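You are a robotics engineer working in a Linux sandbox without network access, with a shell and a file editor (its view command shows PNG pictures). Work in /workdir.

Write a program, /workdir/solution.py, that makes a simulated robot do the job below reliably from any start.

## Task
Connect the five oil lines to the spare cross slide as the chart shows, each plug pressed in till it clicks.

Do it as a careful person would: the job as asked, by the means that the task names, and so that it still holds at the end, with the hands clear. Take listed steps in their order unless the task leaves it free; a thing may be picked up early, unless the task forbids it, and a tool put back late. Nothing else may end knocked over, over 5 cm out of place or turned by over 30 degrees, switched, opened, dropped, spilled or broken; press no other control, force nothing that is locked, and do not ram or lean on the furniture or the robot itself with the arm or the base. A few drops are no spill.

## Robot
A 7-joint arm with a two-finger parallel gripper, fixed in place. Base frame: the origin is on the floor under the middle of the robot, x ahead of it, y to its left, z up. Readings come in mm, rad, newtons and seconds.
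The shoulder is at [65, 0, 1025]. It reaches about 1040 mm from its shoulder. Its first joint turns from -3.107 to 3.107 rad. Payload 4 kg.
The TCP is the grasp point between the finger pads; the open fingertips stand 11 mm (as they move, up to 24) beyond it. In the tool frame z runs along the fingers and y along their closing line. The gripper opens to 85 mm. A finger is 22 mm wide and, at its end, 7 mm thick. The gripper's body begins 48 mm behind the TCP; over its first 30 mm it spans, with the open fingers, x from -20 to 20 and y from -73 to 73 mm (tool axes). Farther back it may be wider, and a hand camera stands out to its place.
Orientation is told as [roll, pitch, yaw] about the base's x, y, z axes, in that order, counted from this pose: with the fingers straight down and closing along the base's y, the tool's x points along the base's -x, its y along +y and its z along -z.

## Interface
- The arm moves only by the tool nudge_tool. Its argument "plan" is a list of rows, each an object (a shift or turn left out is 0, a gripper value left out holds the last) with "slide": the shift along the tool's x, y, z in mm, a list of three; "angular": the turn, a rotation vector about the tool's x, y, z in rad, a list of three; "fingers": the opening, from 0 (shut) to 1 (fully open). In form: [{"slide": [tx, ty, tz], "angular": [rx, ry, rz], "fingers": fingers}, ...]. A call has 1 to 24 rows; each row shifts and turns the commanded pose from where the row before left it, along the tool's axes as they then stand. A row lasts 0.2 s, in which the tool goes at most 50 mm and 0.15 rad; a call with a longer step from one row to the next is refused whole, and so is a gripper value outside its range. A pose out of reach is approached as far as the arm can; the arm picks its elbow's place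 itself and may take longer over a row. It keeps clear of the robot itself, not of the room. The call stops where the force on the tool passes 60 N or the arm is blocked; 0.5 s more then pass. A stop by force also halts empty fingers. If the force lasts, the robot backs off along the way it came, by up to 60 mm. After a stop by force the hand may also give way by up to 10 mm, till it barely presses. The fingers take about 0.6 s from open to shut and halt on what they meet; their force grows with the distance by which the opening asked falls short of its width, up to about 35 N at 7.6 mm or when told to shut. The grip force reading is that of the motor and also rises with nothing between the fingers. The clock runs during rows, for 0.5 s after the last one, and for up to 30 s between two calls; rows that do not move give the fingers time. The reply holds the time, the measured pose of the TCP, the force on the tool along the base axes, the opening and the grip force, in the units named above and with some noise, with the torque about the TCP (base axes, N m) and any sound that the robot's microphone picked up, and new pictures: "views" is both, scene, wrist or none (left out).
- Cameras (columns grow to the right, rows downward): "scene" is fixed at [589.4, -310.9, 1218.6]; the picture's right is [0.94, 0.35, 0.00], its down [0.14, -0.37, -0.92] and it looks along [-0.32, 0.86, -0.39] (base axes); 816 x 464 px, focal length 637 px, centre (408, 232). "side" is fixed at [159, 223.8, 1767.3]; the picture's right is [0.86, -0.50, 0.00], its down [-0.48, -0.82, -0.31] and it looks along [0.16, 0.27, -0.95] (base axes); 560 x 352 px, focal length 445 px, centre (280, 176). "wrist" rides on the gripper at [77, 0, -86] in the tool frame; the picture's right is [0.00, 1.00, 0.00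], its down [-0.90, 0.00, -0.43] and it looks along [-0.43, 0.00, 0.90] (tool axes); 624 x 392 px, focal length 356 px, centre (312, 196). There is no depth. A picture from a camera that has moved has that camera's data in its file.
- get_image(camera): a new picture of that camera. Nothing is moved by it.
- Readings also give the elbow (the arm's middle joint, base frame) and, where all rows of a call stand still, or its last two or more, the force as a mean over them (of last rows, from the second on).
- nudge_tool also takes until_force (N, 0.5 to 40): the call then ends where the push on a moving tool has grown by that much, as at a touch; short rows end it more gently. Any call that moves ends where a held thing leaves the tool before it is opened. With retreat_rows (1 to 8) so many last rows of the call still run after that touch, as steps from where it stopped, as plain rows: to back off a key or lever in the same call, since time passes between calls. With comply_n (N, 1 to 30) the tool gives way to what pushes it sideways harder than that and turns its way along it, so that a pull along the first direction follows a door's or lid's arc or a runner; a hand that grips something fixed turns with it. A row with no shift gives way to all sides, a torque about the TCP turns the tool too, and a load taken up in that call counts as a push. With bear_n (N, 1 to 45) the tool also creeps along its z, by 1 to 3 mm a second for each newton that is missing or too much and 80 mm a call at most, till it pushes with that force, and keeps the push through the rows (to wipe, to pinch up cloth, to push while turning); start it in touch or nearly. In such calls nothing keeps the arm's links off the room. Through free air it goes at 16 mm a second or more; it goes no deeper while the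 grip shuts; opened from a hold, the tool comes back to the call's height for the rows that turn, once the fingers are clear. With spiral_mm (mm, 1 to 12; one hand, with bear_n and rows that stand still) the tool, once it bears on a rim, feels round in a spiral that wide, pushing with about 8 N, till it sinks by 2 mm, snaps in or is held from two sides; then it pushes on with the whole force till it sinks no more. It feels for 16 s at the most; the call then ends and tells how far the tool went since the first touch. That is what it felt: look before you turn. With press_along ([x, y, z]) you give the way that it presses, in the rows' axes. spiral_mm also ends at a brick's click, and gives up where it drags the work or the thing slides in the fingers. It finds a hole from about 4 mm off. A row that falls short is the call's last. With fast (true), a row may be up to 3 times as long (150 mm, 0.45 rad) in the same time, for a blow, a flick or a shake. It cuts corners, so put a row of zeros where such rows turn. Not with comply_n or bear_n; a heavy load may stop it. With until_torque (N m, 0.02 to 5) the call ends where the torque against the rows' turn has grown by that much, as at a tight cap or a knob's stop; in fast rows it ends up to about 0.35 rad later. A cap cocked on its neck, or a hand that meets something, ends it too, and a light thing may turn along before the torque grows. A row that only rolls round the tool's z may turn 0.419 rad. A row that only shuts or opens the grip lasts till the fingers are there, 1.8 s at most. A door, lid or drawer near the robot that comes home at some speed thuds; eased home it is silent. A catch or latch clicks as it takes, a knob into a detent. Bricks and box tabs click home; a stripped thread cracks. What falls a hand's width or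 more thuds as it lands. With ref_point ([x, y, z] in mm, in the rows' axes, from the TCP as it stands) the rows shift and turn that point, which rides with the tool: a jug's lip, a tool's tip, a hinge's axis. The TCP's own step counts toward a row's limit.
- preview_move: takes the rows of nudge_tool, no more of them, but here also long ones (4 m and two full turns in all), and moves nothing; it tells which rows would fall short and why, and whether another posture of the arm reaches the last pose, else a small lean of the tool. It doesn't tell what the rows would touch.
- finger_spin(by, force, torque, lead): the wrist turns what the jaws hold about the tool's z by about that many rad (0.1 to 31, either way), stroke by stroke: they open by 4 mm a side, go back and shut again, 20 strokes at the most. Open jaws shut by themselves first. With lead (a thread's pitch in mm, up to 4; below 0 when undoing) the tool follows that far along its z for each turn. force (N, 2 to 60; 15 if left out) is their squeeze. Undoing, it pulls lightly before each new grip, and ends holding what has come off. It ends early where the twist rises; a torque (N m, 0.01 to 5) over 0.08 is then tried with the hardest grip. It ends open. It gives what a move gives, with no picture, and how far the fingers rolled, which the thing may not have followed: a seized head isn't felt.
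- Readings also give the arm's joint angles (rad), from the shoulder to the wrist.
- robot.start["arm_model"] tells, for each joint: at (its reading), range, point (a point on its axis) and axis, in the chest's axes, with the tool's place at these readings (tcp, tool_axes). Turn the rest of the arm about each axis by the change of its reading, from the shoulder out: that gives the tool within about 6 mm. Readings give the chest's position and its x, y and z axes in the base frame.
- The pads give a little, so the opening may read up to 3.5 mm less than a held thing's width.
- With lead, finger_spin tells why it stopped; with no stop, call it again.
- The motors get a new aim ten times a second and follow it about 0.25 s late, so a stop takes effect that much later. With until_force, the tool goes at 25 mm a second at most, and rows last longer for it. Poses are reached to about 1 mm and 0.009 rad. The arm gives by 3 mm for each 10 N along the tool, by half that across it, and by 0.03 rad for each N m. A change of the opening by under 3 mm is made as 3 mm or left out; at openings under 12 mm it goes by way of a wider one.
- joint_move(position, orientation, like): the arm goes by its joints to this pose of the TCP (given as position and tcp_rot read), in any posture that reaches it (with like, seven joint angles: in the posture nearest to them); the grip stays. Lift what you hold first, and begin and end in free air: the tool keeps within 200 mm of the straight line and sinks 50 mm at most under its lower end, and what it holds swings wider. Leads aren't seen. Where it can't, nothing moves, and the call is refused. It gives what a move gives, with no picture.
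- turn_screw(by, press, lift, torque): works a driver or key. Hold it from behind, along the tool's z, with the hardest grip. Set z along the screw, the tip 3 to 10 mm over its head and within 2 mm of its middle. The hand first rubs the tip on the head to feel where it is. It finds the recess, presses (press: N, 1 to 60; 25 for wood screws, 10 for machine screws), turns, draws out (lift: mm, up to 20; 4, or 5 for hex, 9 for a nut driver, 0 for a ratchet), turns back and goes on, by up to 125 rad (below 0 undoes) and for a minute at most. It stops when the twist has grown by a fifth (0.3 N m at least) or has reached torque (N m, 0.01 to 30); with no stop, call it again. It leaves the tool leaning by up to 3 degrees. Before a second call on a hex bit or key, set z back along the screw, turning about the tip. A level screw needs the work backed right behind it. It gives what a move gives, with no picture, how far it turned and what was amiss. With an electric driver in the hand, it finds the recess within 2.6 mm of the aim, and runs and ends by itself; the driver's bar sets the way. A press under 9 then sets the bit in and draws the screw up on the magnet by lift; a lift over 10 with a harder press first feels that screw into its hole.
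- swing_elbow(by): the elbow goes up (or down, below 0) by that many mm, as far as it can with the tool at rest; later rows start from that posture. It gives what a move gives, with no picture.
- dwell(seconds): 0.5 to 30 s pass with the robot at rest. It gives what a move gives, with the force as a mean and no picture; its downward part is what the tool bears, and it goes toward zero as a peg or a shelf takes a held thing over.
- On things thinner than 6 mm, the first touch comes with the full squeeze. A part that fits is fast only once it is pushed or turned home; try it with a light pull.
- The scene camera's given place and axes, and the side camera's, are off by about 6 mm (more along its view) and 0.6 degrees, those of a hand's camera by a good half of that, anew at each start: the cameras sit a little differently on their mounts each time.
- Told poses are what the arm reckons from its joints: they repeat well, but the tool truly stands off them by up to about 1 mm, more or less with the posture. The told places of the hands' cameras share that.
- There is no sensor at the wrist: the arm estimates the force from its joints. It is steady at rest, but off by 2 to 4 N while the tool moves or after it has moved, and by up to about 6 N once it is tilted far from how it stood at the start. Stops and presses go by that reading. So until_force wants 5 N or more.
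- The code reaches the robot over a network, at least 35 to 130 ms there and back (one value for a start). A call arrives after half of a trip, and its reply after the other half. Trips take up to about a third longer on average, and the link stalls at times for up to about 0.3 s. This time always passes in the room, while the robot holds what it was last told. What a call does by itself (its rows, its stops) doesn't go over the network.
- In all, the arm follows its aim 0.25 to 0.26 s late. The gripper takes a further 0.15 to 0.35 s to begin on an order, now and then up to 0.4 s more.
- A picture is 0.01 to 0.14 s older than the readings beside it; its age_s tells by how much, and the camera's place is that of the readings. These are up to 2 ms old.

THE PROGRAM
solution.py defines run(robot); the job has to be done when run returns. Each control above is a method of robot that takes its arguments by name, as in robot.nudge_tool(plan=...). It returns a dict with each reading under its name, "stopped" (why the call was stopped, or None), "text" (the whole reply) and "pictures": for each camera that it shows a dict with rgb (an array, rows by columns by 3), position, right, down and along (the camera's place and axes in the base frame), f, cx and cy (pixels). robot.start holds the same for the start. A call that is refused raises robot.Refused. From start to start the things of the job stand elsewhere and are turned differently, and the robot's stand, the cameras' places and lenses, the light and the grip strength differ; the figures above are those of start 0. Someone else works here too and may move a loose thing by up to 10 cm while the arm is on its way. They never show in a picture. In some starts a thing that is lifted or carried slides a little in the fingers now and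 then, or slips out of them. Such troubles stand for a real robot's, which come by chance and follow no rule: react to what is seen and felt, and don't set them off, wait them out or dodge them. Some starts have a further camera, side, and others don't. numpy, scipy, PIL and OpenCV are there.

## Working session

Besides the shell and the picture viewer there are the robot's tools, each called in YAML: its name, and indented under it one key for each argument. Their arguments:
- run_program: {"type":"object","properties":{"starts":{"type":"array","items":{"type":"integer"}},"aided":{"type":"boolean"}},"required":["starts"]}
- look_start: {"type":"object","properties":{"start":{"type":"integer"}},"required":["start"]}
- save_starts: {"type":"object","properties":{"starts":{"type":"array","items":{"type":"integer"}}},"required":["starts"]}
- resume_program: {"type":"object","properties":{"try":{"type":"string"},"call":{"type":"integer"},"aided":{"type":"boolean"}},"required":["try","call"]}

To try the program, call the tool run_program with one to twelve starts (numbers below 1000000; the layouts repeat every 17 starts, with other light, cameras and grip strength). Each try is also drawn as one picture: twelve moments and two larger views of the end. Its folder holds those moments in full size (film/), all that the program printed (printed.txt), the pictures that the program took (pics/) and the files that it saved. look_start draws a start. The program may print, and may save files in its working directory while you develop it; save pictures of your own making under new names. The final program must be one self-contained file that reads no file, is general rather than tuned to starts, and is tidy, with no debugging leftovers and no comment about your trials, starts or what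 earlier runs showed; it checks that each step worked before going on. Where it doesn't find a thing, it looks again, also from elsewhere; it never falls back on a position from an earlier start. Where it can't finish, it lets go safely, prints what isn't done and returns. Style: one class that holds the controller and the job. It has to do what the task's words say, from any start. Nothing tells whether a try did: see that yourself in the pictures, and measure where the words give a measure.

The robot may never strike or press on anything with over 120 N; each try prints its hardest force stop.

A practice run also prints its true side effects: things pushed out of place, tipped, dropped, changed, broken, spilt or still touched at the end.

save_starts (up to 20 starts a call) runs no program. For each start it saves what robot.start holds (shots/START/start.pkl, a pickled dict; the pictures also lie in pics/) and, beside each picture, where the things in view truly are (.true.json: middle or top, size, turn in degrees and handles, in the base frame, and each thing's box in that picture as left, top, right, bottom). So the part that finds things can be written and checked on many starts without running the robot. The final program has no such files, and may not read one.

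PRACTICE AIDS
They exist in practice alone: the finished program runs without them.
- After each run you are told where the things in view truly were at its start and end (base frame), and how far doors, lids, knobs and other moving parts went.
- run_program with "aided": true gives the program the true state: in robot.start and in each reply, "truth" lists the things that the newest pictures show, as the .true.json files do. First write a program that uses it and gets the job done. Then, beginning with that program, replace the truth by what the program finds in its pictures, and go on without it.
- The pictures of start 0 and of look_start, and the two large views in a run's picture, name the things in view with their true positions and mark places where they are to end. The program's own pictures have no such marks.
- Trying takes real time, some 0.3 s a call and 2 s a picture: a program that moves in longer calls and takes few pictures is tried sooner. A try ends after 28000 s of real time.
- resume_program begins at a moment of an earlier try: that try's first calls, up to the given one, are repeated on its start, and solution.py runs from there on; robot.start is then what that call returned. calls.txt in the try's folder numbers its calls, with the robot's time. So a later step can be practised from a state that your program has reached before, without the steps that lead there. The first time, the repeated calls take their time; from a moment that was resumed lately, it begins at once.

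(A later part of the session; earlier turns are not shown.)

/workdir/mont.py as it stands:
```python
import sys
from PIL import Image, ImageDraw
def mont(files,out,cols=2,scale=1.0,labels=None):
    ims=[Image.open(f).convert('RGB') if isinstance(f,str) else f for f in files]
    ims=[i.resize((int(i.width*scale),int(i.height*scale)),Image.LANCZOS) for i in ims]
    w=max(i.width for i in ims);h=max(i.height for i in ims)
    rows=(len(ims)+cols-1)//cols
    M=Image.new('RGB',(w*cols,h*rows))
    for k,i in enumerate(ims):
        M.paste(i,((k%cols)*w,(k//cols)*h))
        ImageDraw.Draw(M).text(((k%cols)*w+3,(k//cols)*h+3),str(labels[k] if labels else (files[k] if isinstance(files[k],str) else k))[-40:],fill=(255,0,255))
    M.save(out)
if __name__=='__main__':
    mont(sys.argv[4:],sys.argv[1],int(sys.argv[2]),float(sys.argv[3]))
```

View /workdir/tmp/m1.png

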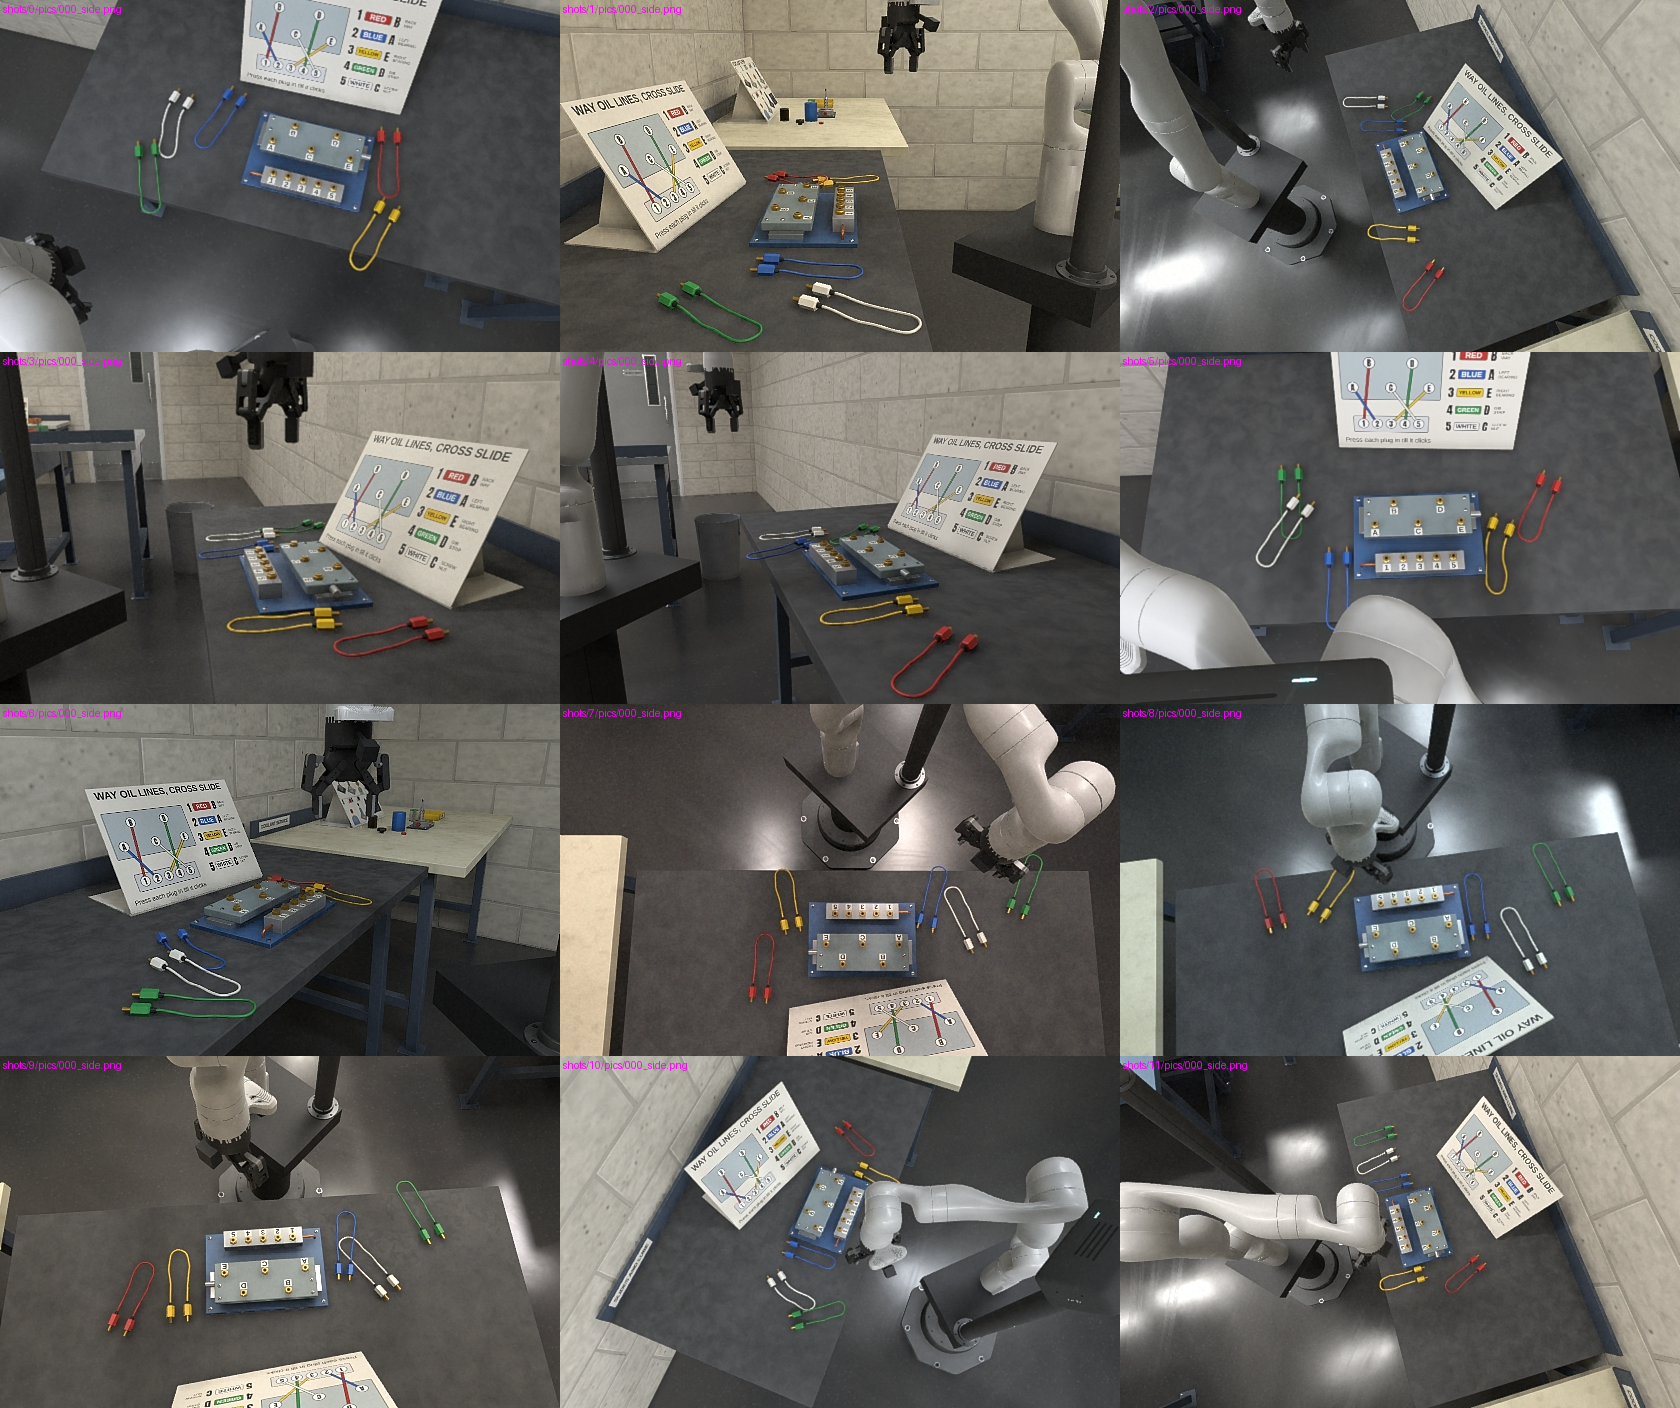

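View /workdir/tmp/m2.png

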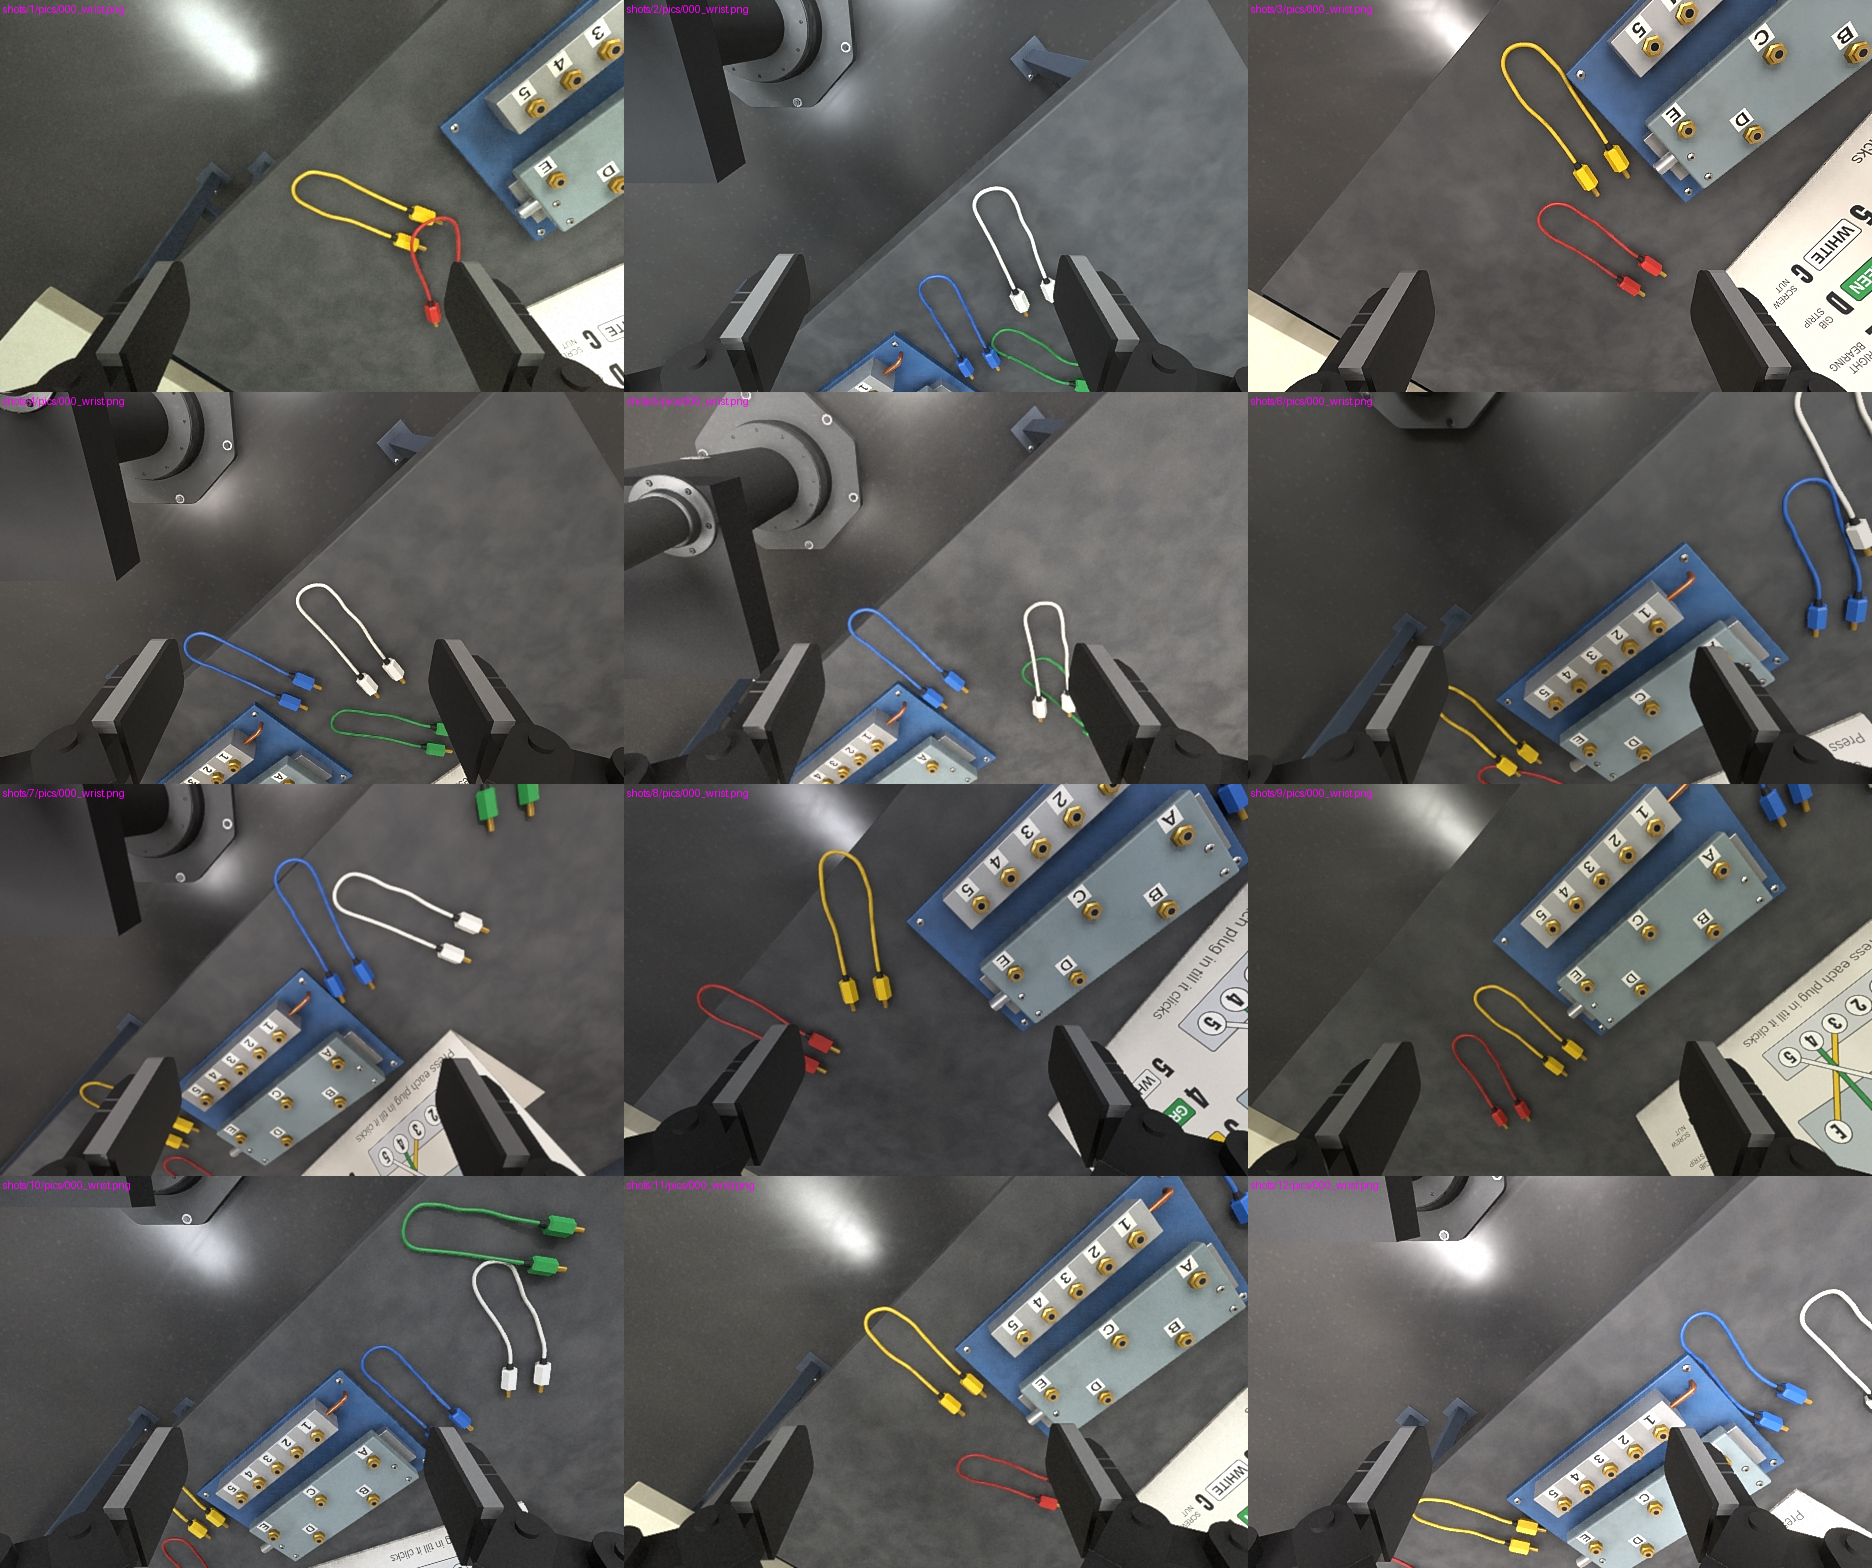

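```bash
cd /workdir
cat > base.py <<'E'
import numpy as np, cv2, json, pickle
from scipy.spatial.transform import Rotation as Rot
R0=np.diag([-1.,1.,-1.])
UP=np.array([0,0,1.])
def unit(v):
    v=np.asarray(v,float); return v/np.linalg.norm(v)
def rot_of(rpy): return Rot.from_euler('xyz',rpy).as_matrix()@R0
def rpy_of(R): return Rot.from_matrix(R@R0).as_euler('xyz')
def frame(z,y):
    z=unit(z); y=unit(np.asarray(y,float)-np.dot(y,z)*z); return np.column_stack([np.cross(y,z),y,z])
def hdir(a): return np.array([np.cos(a),np.sin(a),0.])
def ray(pic,uv):
    uv=np.asarray(uv,float)
    return ((uv[...,0:1]-pic['cx'])/pic['f'])*np.array(pic['right'])+((uv[...,1:2]-pic['cy'])/pic['f'])*np.array(pic['down'])+np.array(pic['along'])
def on_plane(pic,uv,z):
    r=ray(pic,uv); p=np.array(pic['position']); return p+r*((z-p[2])/r[...,2:3])
def project(pic,P):
    d=np.asarray(P,float)-np.array(pic['position']); z=d@np.array(pic['along'])
    return np.stack([pic['cx']+pic['f']*(d@np.array(pic['right']))/z,pic['cy']+pic['f']*(d@np.array(pic['down']))/z],-1)
class Arm:
    def __init__(s,robot):
        s.robot=robot; s.n=0; s.take(robot.start)
    def take(s,r):
        s.r=r; s.p=np.array(r['position'],float); s.R=rot_of(r['tcp_rot']); return r
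    def rows(s,poses,step=45,turn=0.14,fingers=None):
        p,R=s.p,s.R; out=[]
        for q,Q in poses:
            q=np.asarray(q,float)
            rv=Rot.from_matrix(R.T@Q).as_rotvec()
            n=max(1,int(np.ceil(max(np.linalg.norm(q-p)/step,np.linalg.norm(rv)/turn))))
            for i in range(n):
                Ri=R@Rot.from_rotvec(rv*i/n).as_matrix()
                row={'slide':(Ri.T@(q-p)/n).tolist(),'angular':(rv/n).tolist()}
                if fingers is not None: row['fingers']=fingers
                out.append(row)
            p,R=q,Q
        return out
    def go(s,poses,step=45,turn=0.14,fingers=None,views=None,**kw):
        rows=s.rows(poses,step,turn,fingers)
        while rows:
            part,rows=rows[:24],rows[24:]
            k=dict(kw)
            if views and not rows: k['views']=views
            s.take(s.robot.nudge_tool(plan=part,**k))
            if s.r['stopped']: print('STOP',s.r['stopped']); break
        q,Q=poses[-1]
        print('go',np.round(q,1),'err',np.round(s.p-q,1),np.round(Rot.from_matrix(Q.T@s.R).as_rotvec(),3),'F',s.r['contact_force'],'open',s.r['opening'],s.r['grip_force'],'t',s.r['clock'])
        return s.r
    def grip(s,f,n=1,**kw):
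        s.take(s.robot.nudge_tool(plan=[{'fingers':f}]*n,**kw)); print('grip',f,s.r['opening'],s.r['grip_force'],s.r['contact_force'],s.r['clock']); return s.r
    def pic(s,cam='wrist'):
        return s.robot.get_image(camera=cam)
E
cat > e1.py <<'E'
def run(robot):
    A=Arm(robot)
    side=robot.start['pictures']['side']
    C=on_plane(side,[310,152],785); print('C',C, on_plane(side,[273,173],785), on_plane(side,[333,187],785))
    a=on_plane(side,[273,173],785); b=on_plane(side,[333,187],785)
    u=unit(b-a); v=np.cross(UP,u)
    def campose(target,look,y,dist):
        # camera looks along `look` at target from dist
        look=unit(look); y=unit(y-np.dot(y,look)*look); d=np.cross(look,y)
        Rc=np.column_stack([y,d,look]); Ct=np.column_stack([[0,1,0],[-0.902,0,-0.4318],[-0.4318,0,0.902]])
        R=Rc@Ct.T
        return target-dist*look-R@np.array([77,0,-86.]),R
    y=-u
    r=A.go([campose(C-15*v,-UP,y,260)],views='wrist'); print(r['text']); print(r.keys())
    A.go([campose(C-15*v,-UP,y,190)],views='wrist')
    A.go([campose(C-15*v,-UP+0.8*v,y,220)],views='wrist')
    A.go([campose(C-15*v,-UP+0.7*u,y,230)],views='wrist')
    A.go([campose(C-15*v,-UP-0.7*u,y,230)],views='wrist')
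    P=np.array([495,325,748.]); s=hdir(np.radians(28)); y=np.cross(UP,s)
    A.go([campose(P,-UP,y,220)],views='wrist')
    A.go([campose(P,-UP,y,150)],views='wrist')
    A.go([campose(P,-UP+0.47*s,y,150)],views='wrist')
    r=A.pic('scene'); print(r.keys(), r['text'])
    print(robot.preview_move(plan=[{'slide':[0,0,-100]}]))
E
cat base.py e1.py > solution.py
```

```text
(no output)
```

run_program:
  starts: [0]
  aided: true

```text
start 0: the program ran to its end; ended at 16 s after 10 calls; force stops 0; side effects: none; picture: runs/002_start0/film.png
truly, at the start (base frame, mm): red oil line middle [562.0, 384.0, 743.0]; red plug middle [600.0, 473.0, 748.0], turned -35.0 degrees; red plug middle [633.0, 450.0, 748.0], turned -35.0 degrees; blue oil line middle [251.0, 707.0, 743.0]; blue plug middle [325.0, 769.0, 748.0], turned -62.0 degrees; blue plug middle [344.0, 734.0, 748.0], turned -62.0 degrees; yellow oil line middle [421.0, 263.0, 743.0]; yellow plug middle [495.0, 325.0, 748.0], turned -62.0 degrees; yellow plug middle [513.0, 290.0, 748.0], turned -62.0 degrees; green oil line middle [44.0, 646.0, 743.0]; green plug middle [61.0, 742.0, 748.0], turned -22.0 degrees; green plug middle [98.0, 727.0, 748.0], turned -22.0 degrees; white oil line middle [149.0, 749.0, 743.0]; white plug middle [204.0, 832.0, 748.0], turned -57.0 degrees; white plug middle [226.0, 798.0, 748.0], turned -57.0 degrees
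truly, at the end (base frame, mm): red oil line middle [562.0, 384.0, 743.0]; red plug middle [600.0, 473.0, 748.0], turned -35.0 degrees; red plug middle [633.0, 450.0, 748.0], turned -35.0 degrees; blue oil line middle [251.0, 707.0, 743.0]; blue plug middle [325.0, 769.0, 748.0], turned -62.0 degrees; blue plug middle [344.0, 734.0, 748.0], turned -62.0 degrees; yellow oil line middle [421.0, 263.0, 743.0]; yellow plug middle [495.0, 325.0, 748.0], turned -62.0 degrees; yellow plug middle [513.0, 290.0, 748.0], turned -62.0 degrees; green oil line middle [44.0, 646.0, 743.0]; green plug middle [61.0, 742.0, 748.0], turned -22.0 degrees; green plug middle [98.0, 727.0, 748.0], turned -22.0 degrees; white oil line middle [149.0, 749.0, 743.0]; white plug middle [204.0, 832.0, 748.0], turned -57.0 degrees; white plug middle [226.0, 798.0, 748.0], turned -57.0 degrees; oil line chart middle [590.0, 713.0, 873.0], turned -44.0 degrees
 is in reach': '', 'truth': [{'name': 'red oil line', 'centre': [562.0, 384.0, 743.0], 'corners': [[543.0, 329.0, 742.0], [620.0, 431.0, 748.0], [587.0, 455.0, 748.0], [518.0, 348.0, 742.0]], 'top_z': 748.0}, {'name': 'red plug', 'centre': [600.0, 473.0, 748.0], 'size': [16.0, 18.0, 49.0], 'yaw': -35.0, 'tilt': 90, 'foot_top_z': [736.0, 760.0]}, {'name': 'red plug', 'centre': [633.0, 450.0, 748.0], 'size': [16.0, 18.0, 49.0], 'yaw': -35.0, 'tilt': 90, 'foot_top_z': [736.0, 760.0]}, {'name': 'blue oil line', 'centre': [251.0, 707.0, 743.0], 'corners': [[325.0, 723.0, 748.0], [306.0, 759.0, 748.0], [193.0, 696.0, 742.0], [206.0, 667.0, 742.0]], 'top_z': 748.0}, {'name': 'blue plug', 'centre': [325.0, 769.0, 748.0], 'size': [16.0, 18.0, 49.0], 'yaw': -62.0, 'tilt': 90, 'foot_top_z': [736.0, 760.0]}, {'name': 'blue plug', 'centre': [344.0, 734.0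, 748.0], 'size': [16.0, 18.0, 49.0], 'yaw': -62.0, 'tilt': 90, 'foot_top_z': [736.0, 760.0]}, {'name': 'yellow oil line', 'centre': [421.0, 263.0, 743.0], 'corners': [[494.0, 279.0, 748.0], [475.0, 315.0, 748.0], [365.0, 251.0, 742.0], [379.0, 223.0, 741.0]], 'top_z': 748.0}, {'name': 'yellow plug', 'centre': [495.0, 325.0, 748.0], 'size': [16.0, 18.0, 49.0], 'yaw': -62.0, 'tilt': 90, 'foot_top_z': [736.0, 760.0]}, {'name': 'yellow plug', 'centre': [513.0, 290.0, 748.0], 'size': [16.0, 18.0, 49.0], 'yaw': -62.0, 'tilt': 90, 'foot_top_z': [736.0, 760.0]}, {'name': 'green oil line', 'centre': [44.0, 646.0, 743.0], 'corners': [[40.0, 585.0, 742.0], [89.0, 706.0, 748.0], [52.0, 721.0, 748.0], [9.0, 596.0, 741.0]], 'top_z': 748.0}, {'name': 'green plug', 'centre': [61.0, 742.0, 748.0], 'size': [16.0, 18.0, 49.0], 'yaw': -22.0, 'tilt': 90, 'foot_top_z': [736.0, 760.0]}, {'name': 'green plug', 'centre': [98.0, 727.0, 748.0], 'size': [16.0, 18.0, 49.0], 'yaw': -22.0, 'tilt': 90, 'foot_top_z': [736.0, 760.0]}, {'name': 'white oil line', 'centre': [149.0, 749.0, 743.0], 'corners': [[123.0, 689.0, 742.0], [207.0, 786.0, 748.0], [185.0, 820.0, 748.0], [104.0, 711.0, 742.0]], 'top_z': 748.0}, {'name': 'white plug', 'centre': [204.0, 832.0, 748.0], 'size': [16.0, 18.0, 49.0], 'yaw': -57.0, 'tilt': 90, 'foot_top_z': [736.0, 760.0]}, {'name': 'white plug', 'centre': [226.0, 798.0, 748.0], 'size': [16.0, 18.0, 49.0], 'yaw': -57.0, 'tilt': 90, 'foot_top_z': [736.0, 760.0]}, {'name': 'oil line chart', 'centre': [590.0, 713.0, 873.0], 'size': [420.0, 193.0, 265.0], 'yaw': -44.0, 'tilt': 0, 'foot_top_z': [740.0, 1005.0]}], 'pictures': {}}
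```

```bash
cd /workdir; ls runs/002_start0 runs/002_start0/*/; cut -c1-250 runs/002_start0/printed.txt; cat runs/002_start0/calls.txt | cut -c1-200 | head -5; python3 mont.py tmp/m1.png 2 1.3 $(ls runs/002_start0/pics/*wrist.png | tail -8)
```

```text
runs/002_start0:
calls.txt
film
film.png
pics
printed.txt
solution.py

runs/002_start0/film/:
00_0s.png
01_0s.png
02_7s.png
03_7s.png
04_7s.png
05_14s.png
06_14s.png
07_16s.png
08_16s.png
09_16s.png
10_16s.png
11_16s.png

runs/002_start0/pics/:
000_scene.json
000_scene.png
000_side.json
000_side.png
000_wrist.json
000_wrist.png
001_wrist.json
001_wrist.png
002_wrist.json
002_wrist.png
003_wrist.json
003_wrist.png
005_wrist.json
005_wrist.png
006_wrist.json
006_wrist.png
007_wrist.json
007_wrist.png
009_wrist.json
009_wrist.png
010_wrist.json
010_wrist.png
011_scene.json
011_scene.png
C [411.84887364 516.87949606 785.        ] [310.25010215 515.58331414 785.        ] [412.58040247 416.61048238 785.        ]
go [423.9 529.3 934.2] err [-81.4 -15.3  15.2] [-0.032 -0.068  0.122] F [-0.3, -0.6, 0.5] open 85.3 0.1 t 4.0
clock: 4.0
position: [342.5, 514.0, 949.4]
tcp_rot: [-0.021, 0.377, 0.67]
contact_force: [-0.3, -0.6, 0.5]
wrist_torque: [-0.17, -0.16, 0.03]
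opening: 85.3
grip_force: 0.1
joint angles: [0.991, 1.15, -0.147, 0.302, 0.007, 2.051, 2.742]
elbow: [273.8, 317.9, 1198.1]
out of reach, approached as far as the arm can: row 12 (row 12: joint 6 at its end (1 is at the shoulder); short by 42.0 mm and 0.07 rad)
joints allow a turn about the tool's z of: [5.76, -0.349]
chest position: [0.1, 0.1, 1024.9]
chest axes: [[1.0, 0.0, 0.0], [0.0, 1.0, 0.0], [0.0, 0.0, 1.0]]
dict_keys(['stopped', 'text', 'clock', 'position', 'tcp_rot', 'contact_force', 'wrist_torque', 'opening', 'grip_force', 'joint angles', 'elbow', 'out of reach, approached as far as the arm can', "joints allow a turn about the tool's z of", 'chest pos
go [423.9 529.3 864.2] err [-75.2 -15.2  76.8] [-0.028 -0.068  0.114] F [0.4, -0.1, 0.7] open 85.3 0.0 t 4.8
go [371.5 475.2 890.4] err [ 0.3 -0.1  0.7] [-0.005 -0.003 -0.004] F [0.2, 0.1, 0.3] open 85.3 0.1 t 6.8
go [374.8 576.8 882.6] err [ -1.1 -36.    2.7] [-0.22  -0.235 -0.016] F [1.1, 0.9, -1.0] open 85.3 0.1 t 9.3
go [473.  481.8 882.6] err [-48.5  29.4   0.3] [ 0.47  -0.129  0.184] F [0.7, -1.0, 0.1] open 85.3 0.1 t 11.4
go [523.5 340.2 857.2] err [-0.6 -0.1 -0.4] [ 0.002 -0.001  0.006] F [0.8, -0.2, 0.3] open 85.3 0.0 t 13.6
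go [523.5 340.2 787.2] err [-0.2 -0.3  1. ] [-0.006  0.004  0.003] F [-0.1, 0.8, 1.0] open 85.3 0.1 t 14.6
go [506.1 330.9 797.2] err [ 0.6 -0.2 -0.4] [ 0.002 -0.005 -0.003] F [0.6, 0.3, -0.2] open 85.3 0.1 t 16.1
dict_keys(['stopped', 'text', 'taken', 'truth', 'pictures']) taken
{'stopped': None, 'text': 'every row is in reach', 'every row is in reach': '', 'truth': [{'name': 'red oil line', 'centre': [562.0, 384.0, 743.0], 'corners': [[543.0, 329.0, 742.0], [620.0, 431.0, 748.0], [587.0, 455.0, 748.0], [518.0, 348.0, 742.0]
1 4.0 s nudge_tool
2 4.8 s nudge_tool
3 6.8 s nudge_tool
4 9.3 s nudge_tool
5 11.4 s nudge_tool
```

View /workdir/tmp/m1.png

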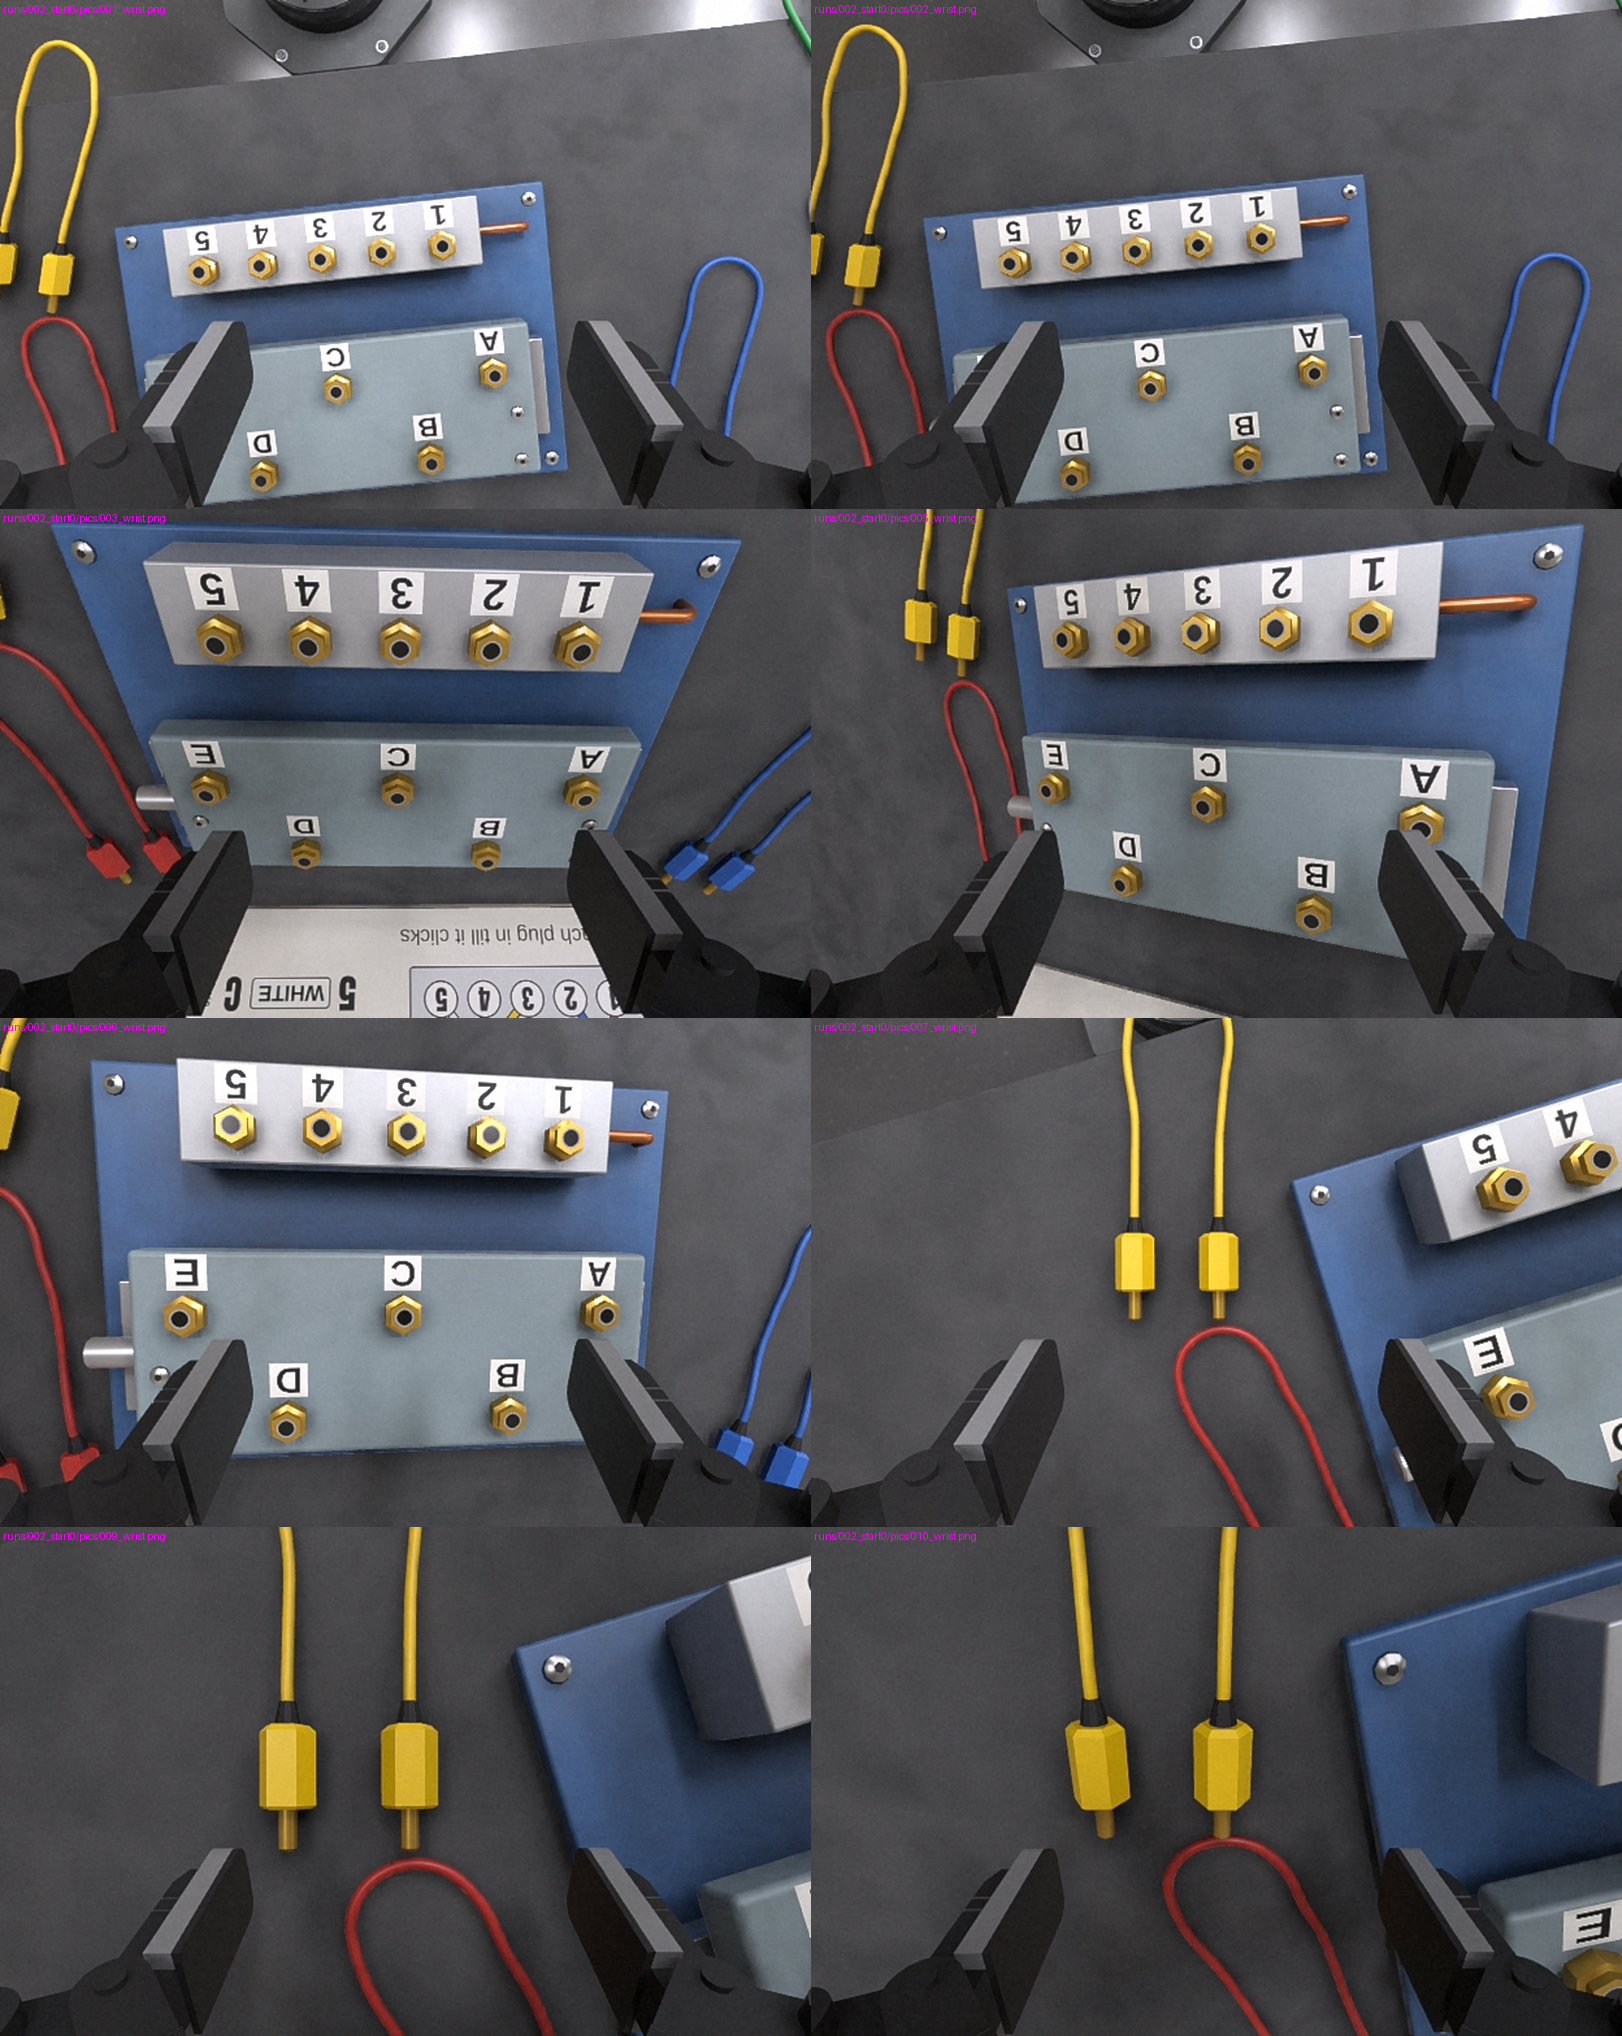

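```bash
cd /workdir; cat runs/002_start0/pics/003_wrist.json; echo; cat > dev.py <<'E'
from base import *
from PIL import Image
import glob,os
def load(f):
    j=json.load(open(f[:-4]+'.json')); j={k:(np.array(v) if isinstance(v,list) else v) for k,v in j.items()}
    j['rgb']=np.array(Image.open(f).convert('RGB')); return j
def crop(f,box,k=4):
    im=Image.open(f).convert('RGB') if isinstance(f,str) else Image.fromarray(f)
    return im.crop(box).resize(((box[2]-box[0])*k,(box[3]-box[1])*k),Image.BICUBIC)
from mont import mont
E
cat > t1.py <<'E'
from dev import *
from scipy.optimize import least_squares
fs=[f'runs/002_start0/pics/{n:03d}_wrist.png' for n in (1,3,5,6)]
pics=[load(f) for f in fs]
names='12345ABCDE'
m={0:dict(zip('12345ABCD',[(442,246),(381,253),(320,259),(259,266),(199,273),(495,376),(431,464),(336,392),(261,480)])),
1:dict(zip('12345ABCDE',[(582,143),(491,142),(400,141),(308,139),(216,138),(582,290),(486,352),(398,289),(305,350),(206,286)])),
2:dict(zip('12345BCDE',[(557,115),(464,120),(383,124),(313,128),(251,131),(500,412),(394,298),(312,372),(235,282)])),
3:dict(zip('12345ABCDE',[(571,120),(490,117),(408,113),(321,110),(231,107),(606,298),(512,403),(404,299),(287,407),(180,301)]))}
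obs=[]
for i,d in m.items():
    g=pics[i]['rgb'].astype(float)
    for n,uv in d.items():
        u,v=np.array(uv)/1.3
        for it in range(3):
            yy,xx=np.mgrid[int(v)-7:int(v)+9,int(u)-7:int(u)+9]
            w=np.clip(70-g[yy,xx].max(-1),0,30)*(np.hypot(xx-u,yy-v)<6.5)
            if w.sum()==0: break
            u,v=(w*xx).sum()/w.sum(),(w*yy).sum()/w.sum()
        if w.sum()>0: obs.append((i,names.index(n),u+.5,v+.5))
def corr(pic,x):
    Rc=np.column_stack([pic['right'],pic['down'],pic['along']]); R=Rc@Rot.from_rotvec(x[3:6]).as_matrix()
    return dict(pic,position=pic['position']+Rc@x[:3],right=R[:,0],down=R[:,1],along=R[:,2],f=pic['f']*(1+x[6]))
def res(x):
    P=x[7:].reshape(-1,3); cp=[corr(p,x) for p in pics]
    return np.r_[np.concatenate([project(cp[i],P[k])-[u,v] for i,k,u,v in obs])/0.3,x[:3]/3,x[3:6]/0.006,x[6]/0.001]
x0=np.r_[np.zeros(7),np.tile([410,510,790.],10)]
s=least_squares(res,x0); print(s.x[:7].round(4),np.sqrt(np.mean(s.fun[:-7]**2))*.3)
P=s.x[7:].reshape(-1,3); u=unit((P[4]-P[0])*[1,1,0]); v=np.cross(UP,u)
print(P[2],u)
for n,p in zip(names,P): print(n,np.round([(p-P[2])@u,(p-P[2])@v,p[2]],2))
mont([crop(fs[1],(130,60,330,260)),crop('runs/002_start0/pics/009_wrist.png',(170,90,370,290))],'tmp/m1.png',2)
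E
python3 t1.py
```

```text
{"position": [305.9, 406.9, 956.5], "right": [-0.7214, 0.6924, 0.0021], "down": [0.5415, 0.5623, 0.6251], "along": [0.4316, 0.4521, -0.7806], "f": 356.0, "cx": 312.0, "cy": 196.0, "age_s": 0.04}
[-6.7460e-01  2.4274e+00 -1.3291e+00  2.7000e-03  7.4000e-03 -2.8000e-03
  3.0000e-04] 0.3090883253103872
[362.46202173 463.36186227 787.65328835] [ 0.70876859 -0.70544106  0.        ]
1 [-7.2280e+01 -6.6000e-01  7.8906e+02]
2 [-3.6430e+01 -5.1000e-01  7.8877e+02]
3 [  0.     0.   787.65]
4 [ 3.5590e+01 -6.5000e-01  7.8921e+02]
5 [ 7.1250e+01 -6.6000e-01  7.8963e+02]
A [-95.38  79.18 788.62]
B [-52.34 129.09 788.73]
C [-3.6000e-01  7.9240e+01  7.8892e+02]
D [ 51.55 129.18 788.87]
E [ 94.56  79.28 789.04]
```

View /workdir/tmp/m1.png

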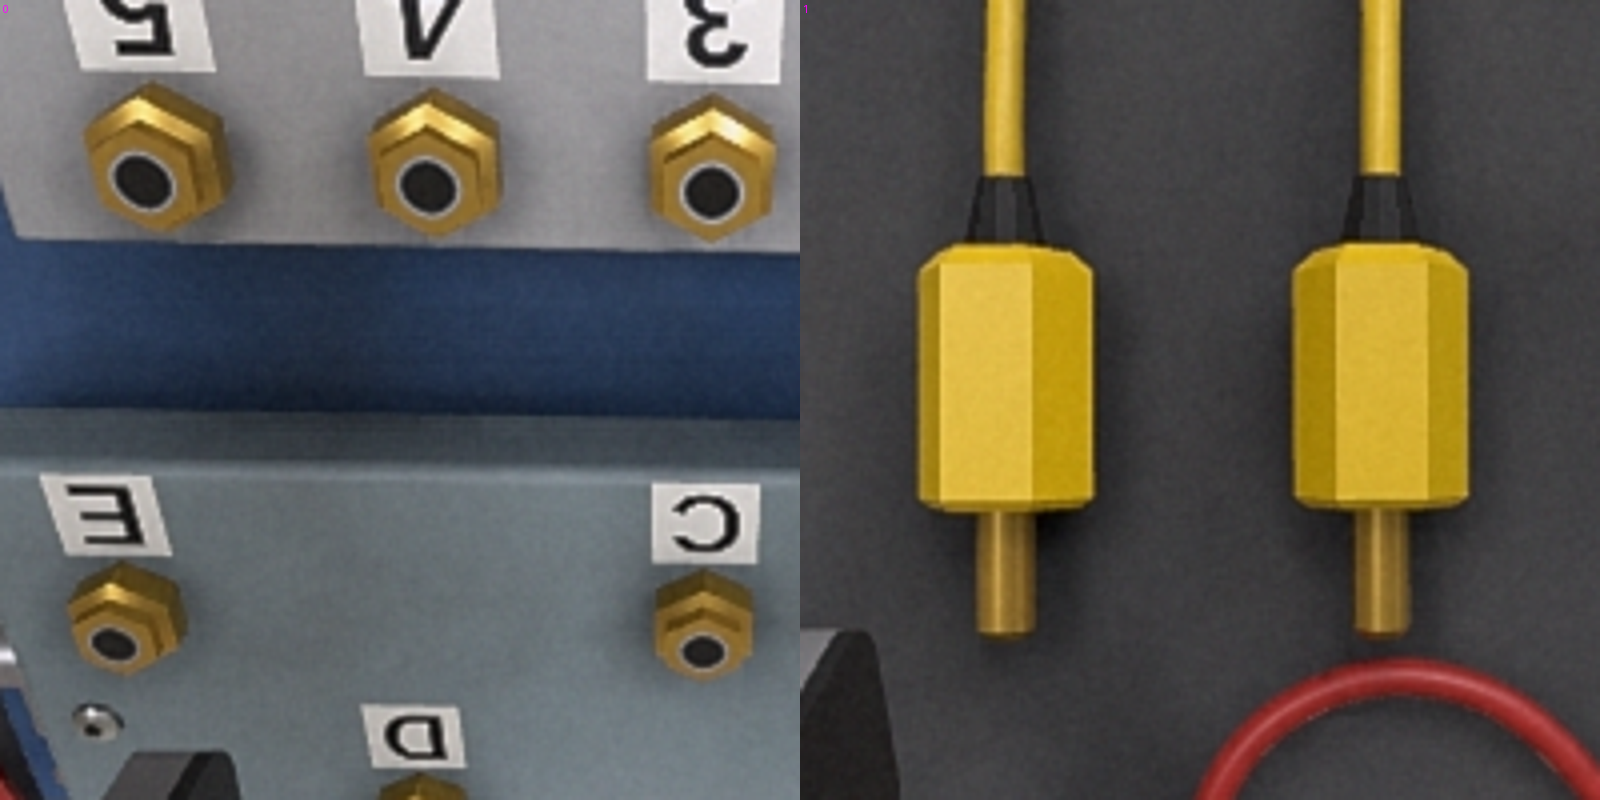

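```bash
cd /workdir
cat > e2.py <<'E'
def tool_for(s,y,al):
    # stem direction s, closing axis y, stem leans al from tool z toward tool +x
    s=unit(s); y=unit(y-np.dot(y,s)*s); w=np.cross(y,s)
    z=s*np.cos(al)-w*np.sin(al)
    return frame(z,y)
def plugs(r,name):
    for t in r.get('truth',[]):
        if t['name']==name+' plug': print('   ',name,t['centre'],t['yaw'],t['tilt'])
def run(robot):
    A=Arm(robot)
    O=np.array([362.6,462.9,789]); u=unit([0.7088,-0.7054,0]); v=np.cross(UP,u)
    al=np.radians(45)
    s=hdir(np.radians(28)); y=np.cross(UP,s); P=np.array([513,290,748.])-2.5*s
    R=tool_for(s,y,al); print(R.round(2))
    g=np.array([-11,0,24.3])+6.5*np.array([np.cos(al),0,-np.sin(al)])*[1,1,1]
    print('g',g)
    T=P-R@g
    A.go([(T+[0,0,150],R)],fingers=0.4)
    A.go([(T+[0,0,30],R)],views='wrist')
    A.go([(T+[0,0,5],R)],step=15)
    A.go([(T,R)],step=3,until_force=8,views='wrist')
    A.grip(0,views='wrist')
    A.go([(T+[0,0,60],R)],step=20,views='both'); plugs(A.r,'yellow')
    R2=tool_for(-UP,y,al)
    A.go([(T+[0,0,160],R2)],step=20,views='both'); plugs(A.r,'yellow')
    R2=tool_for(-UP,-u,al)
    T=O+14*UP-R2@g
    A.go([(T+[0,0,100],R2)],step=20,views='both'); plugs(A.r,'yellow')
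    A.go([(T+[0,0,20],R2)],step=20,views='both'); plugs(A.r,'yellow')
    A.go([(T+[0,0,20],R2)],step=20)
    r=A.go([(T+[0,0,-15],R2)],step=3,until_force=10,views='both'); plugs(A.r,'yellow'); print(r['text'])
    print('end')
E
cat base.py e2.py > solution.py; cat > last.sh <<'E'
#!/bin/bash
ls -d runs/* | tail -${1:-1}
E
chmod +x last.sh
```

```text
(no output)
```

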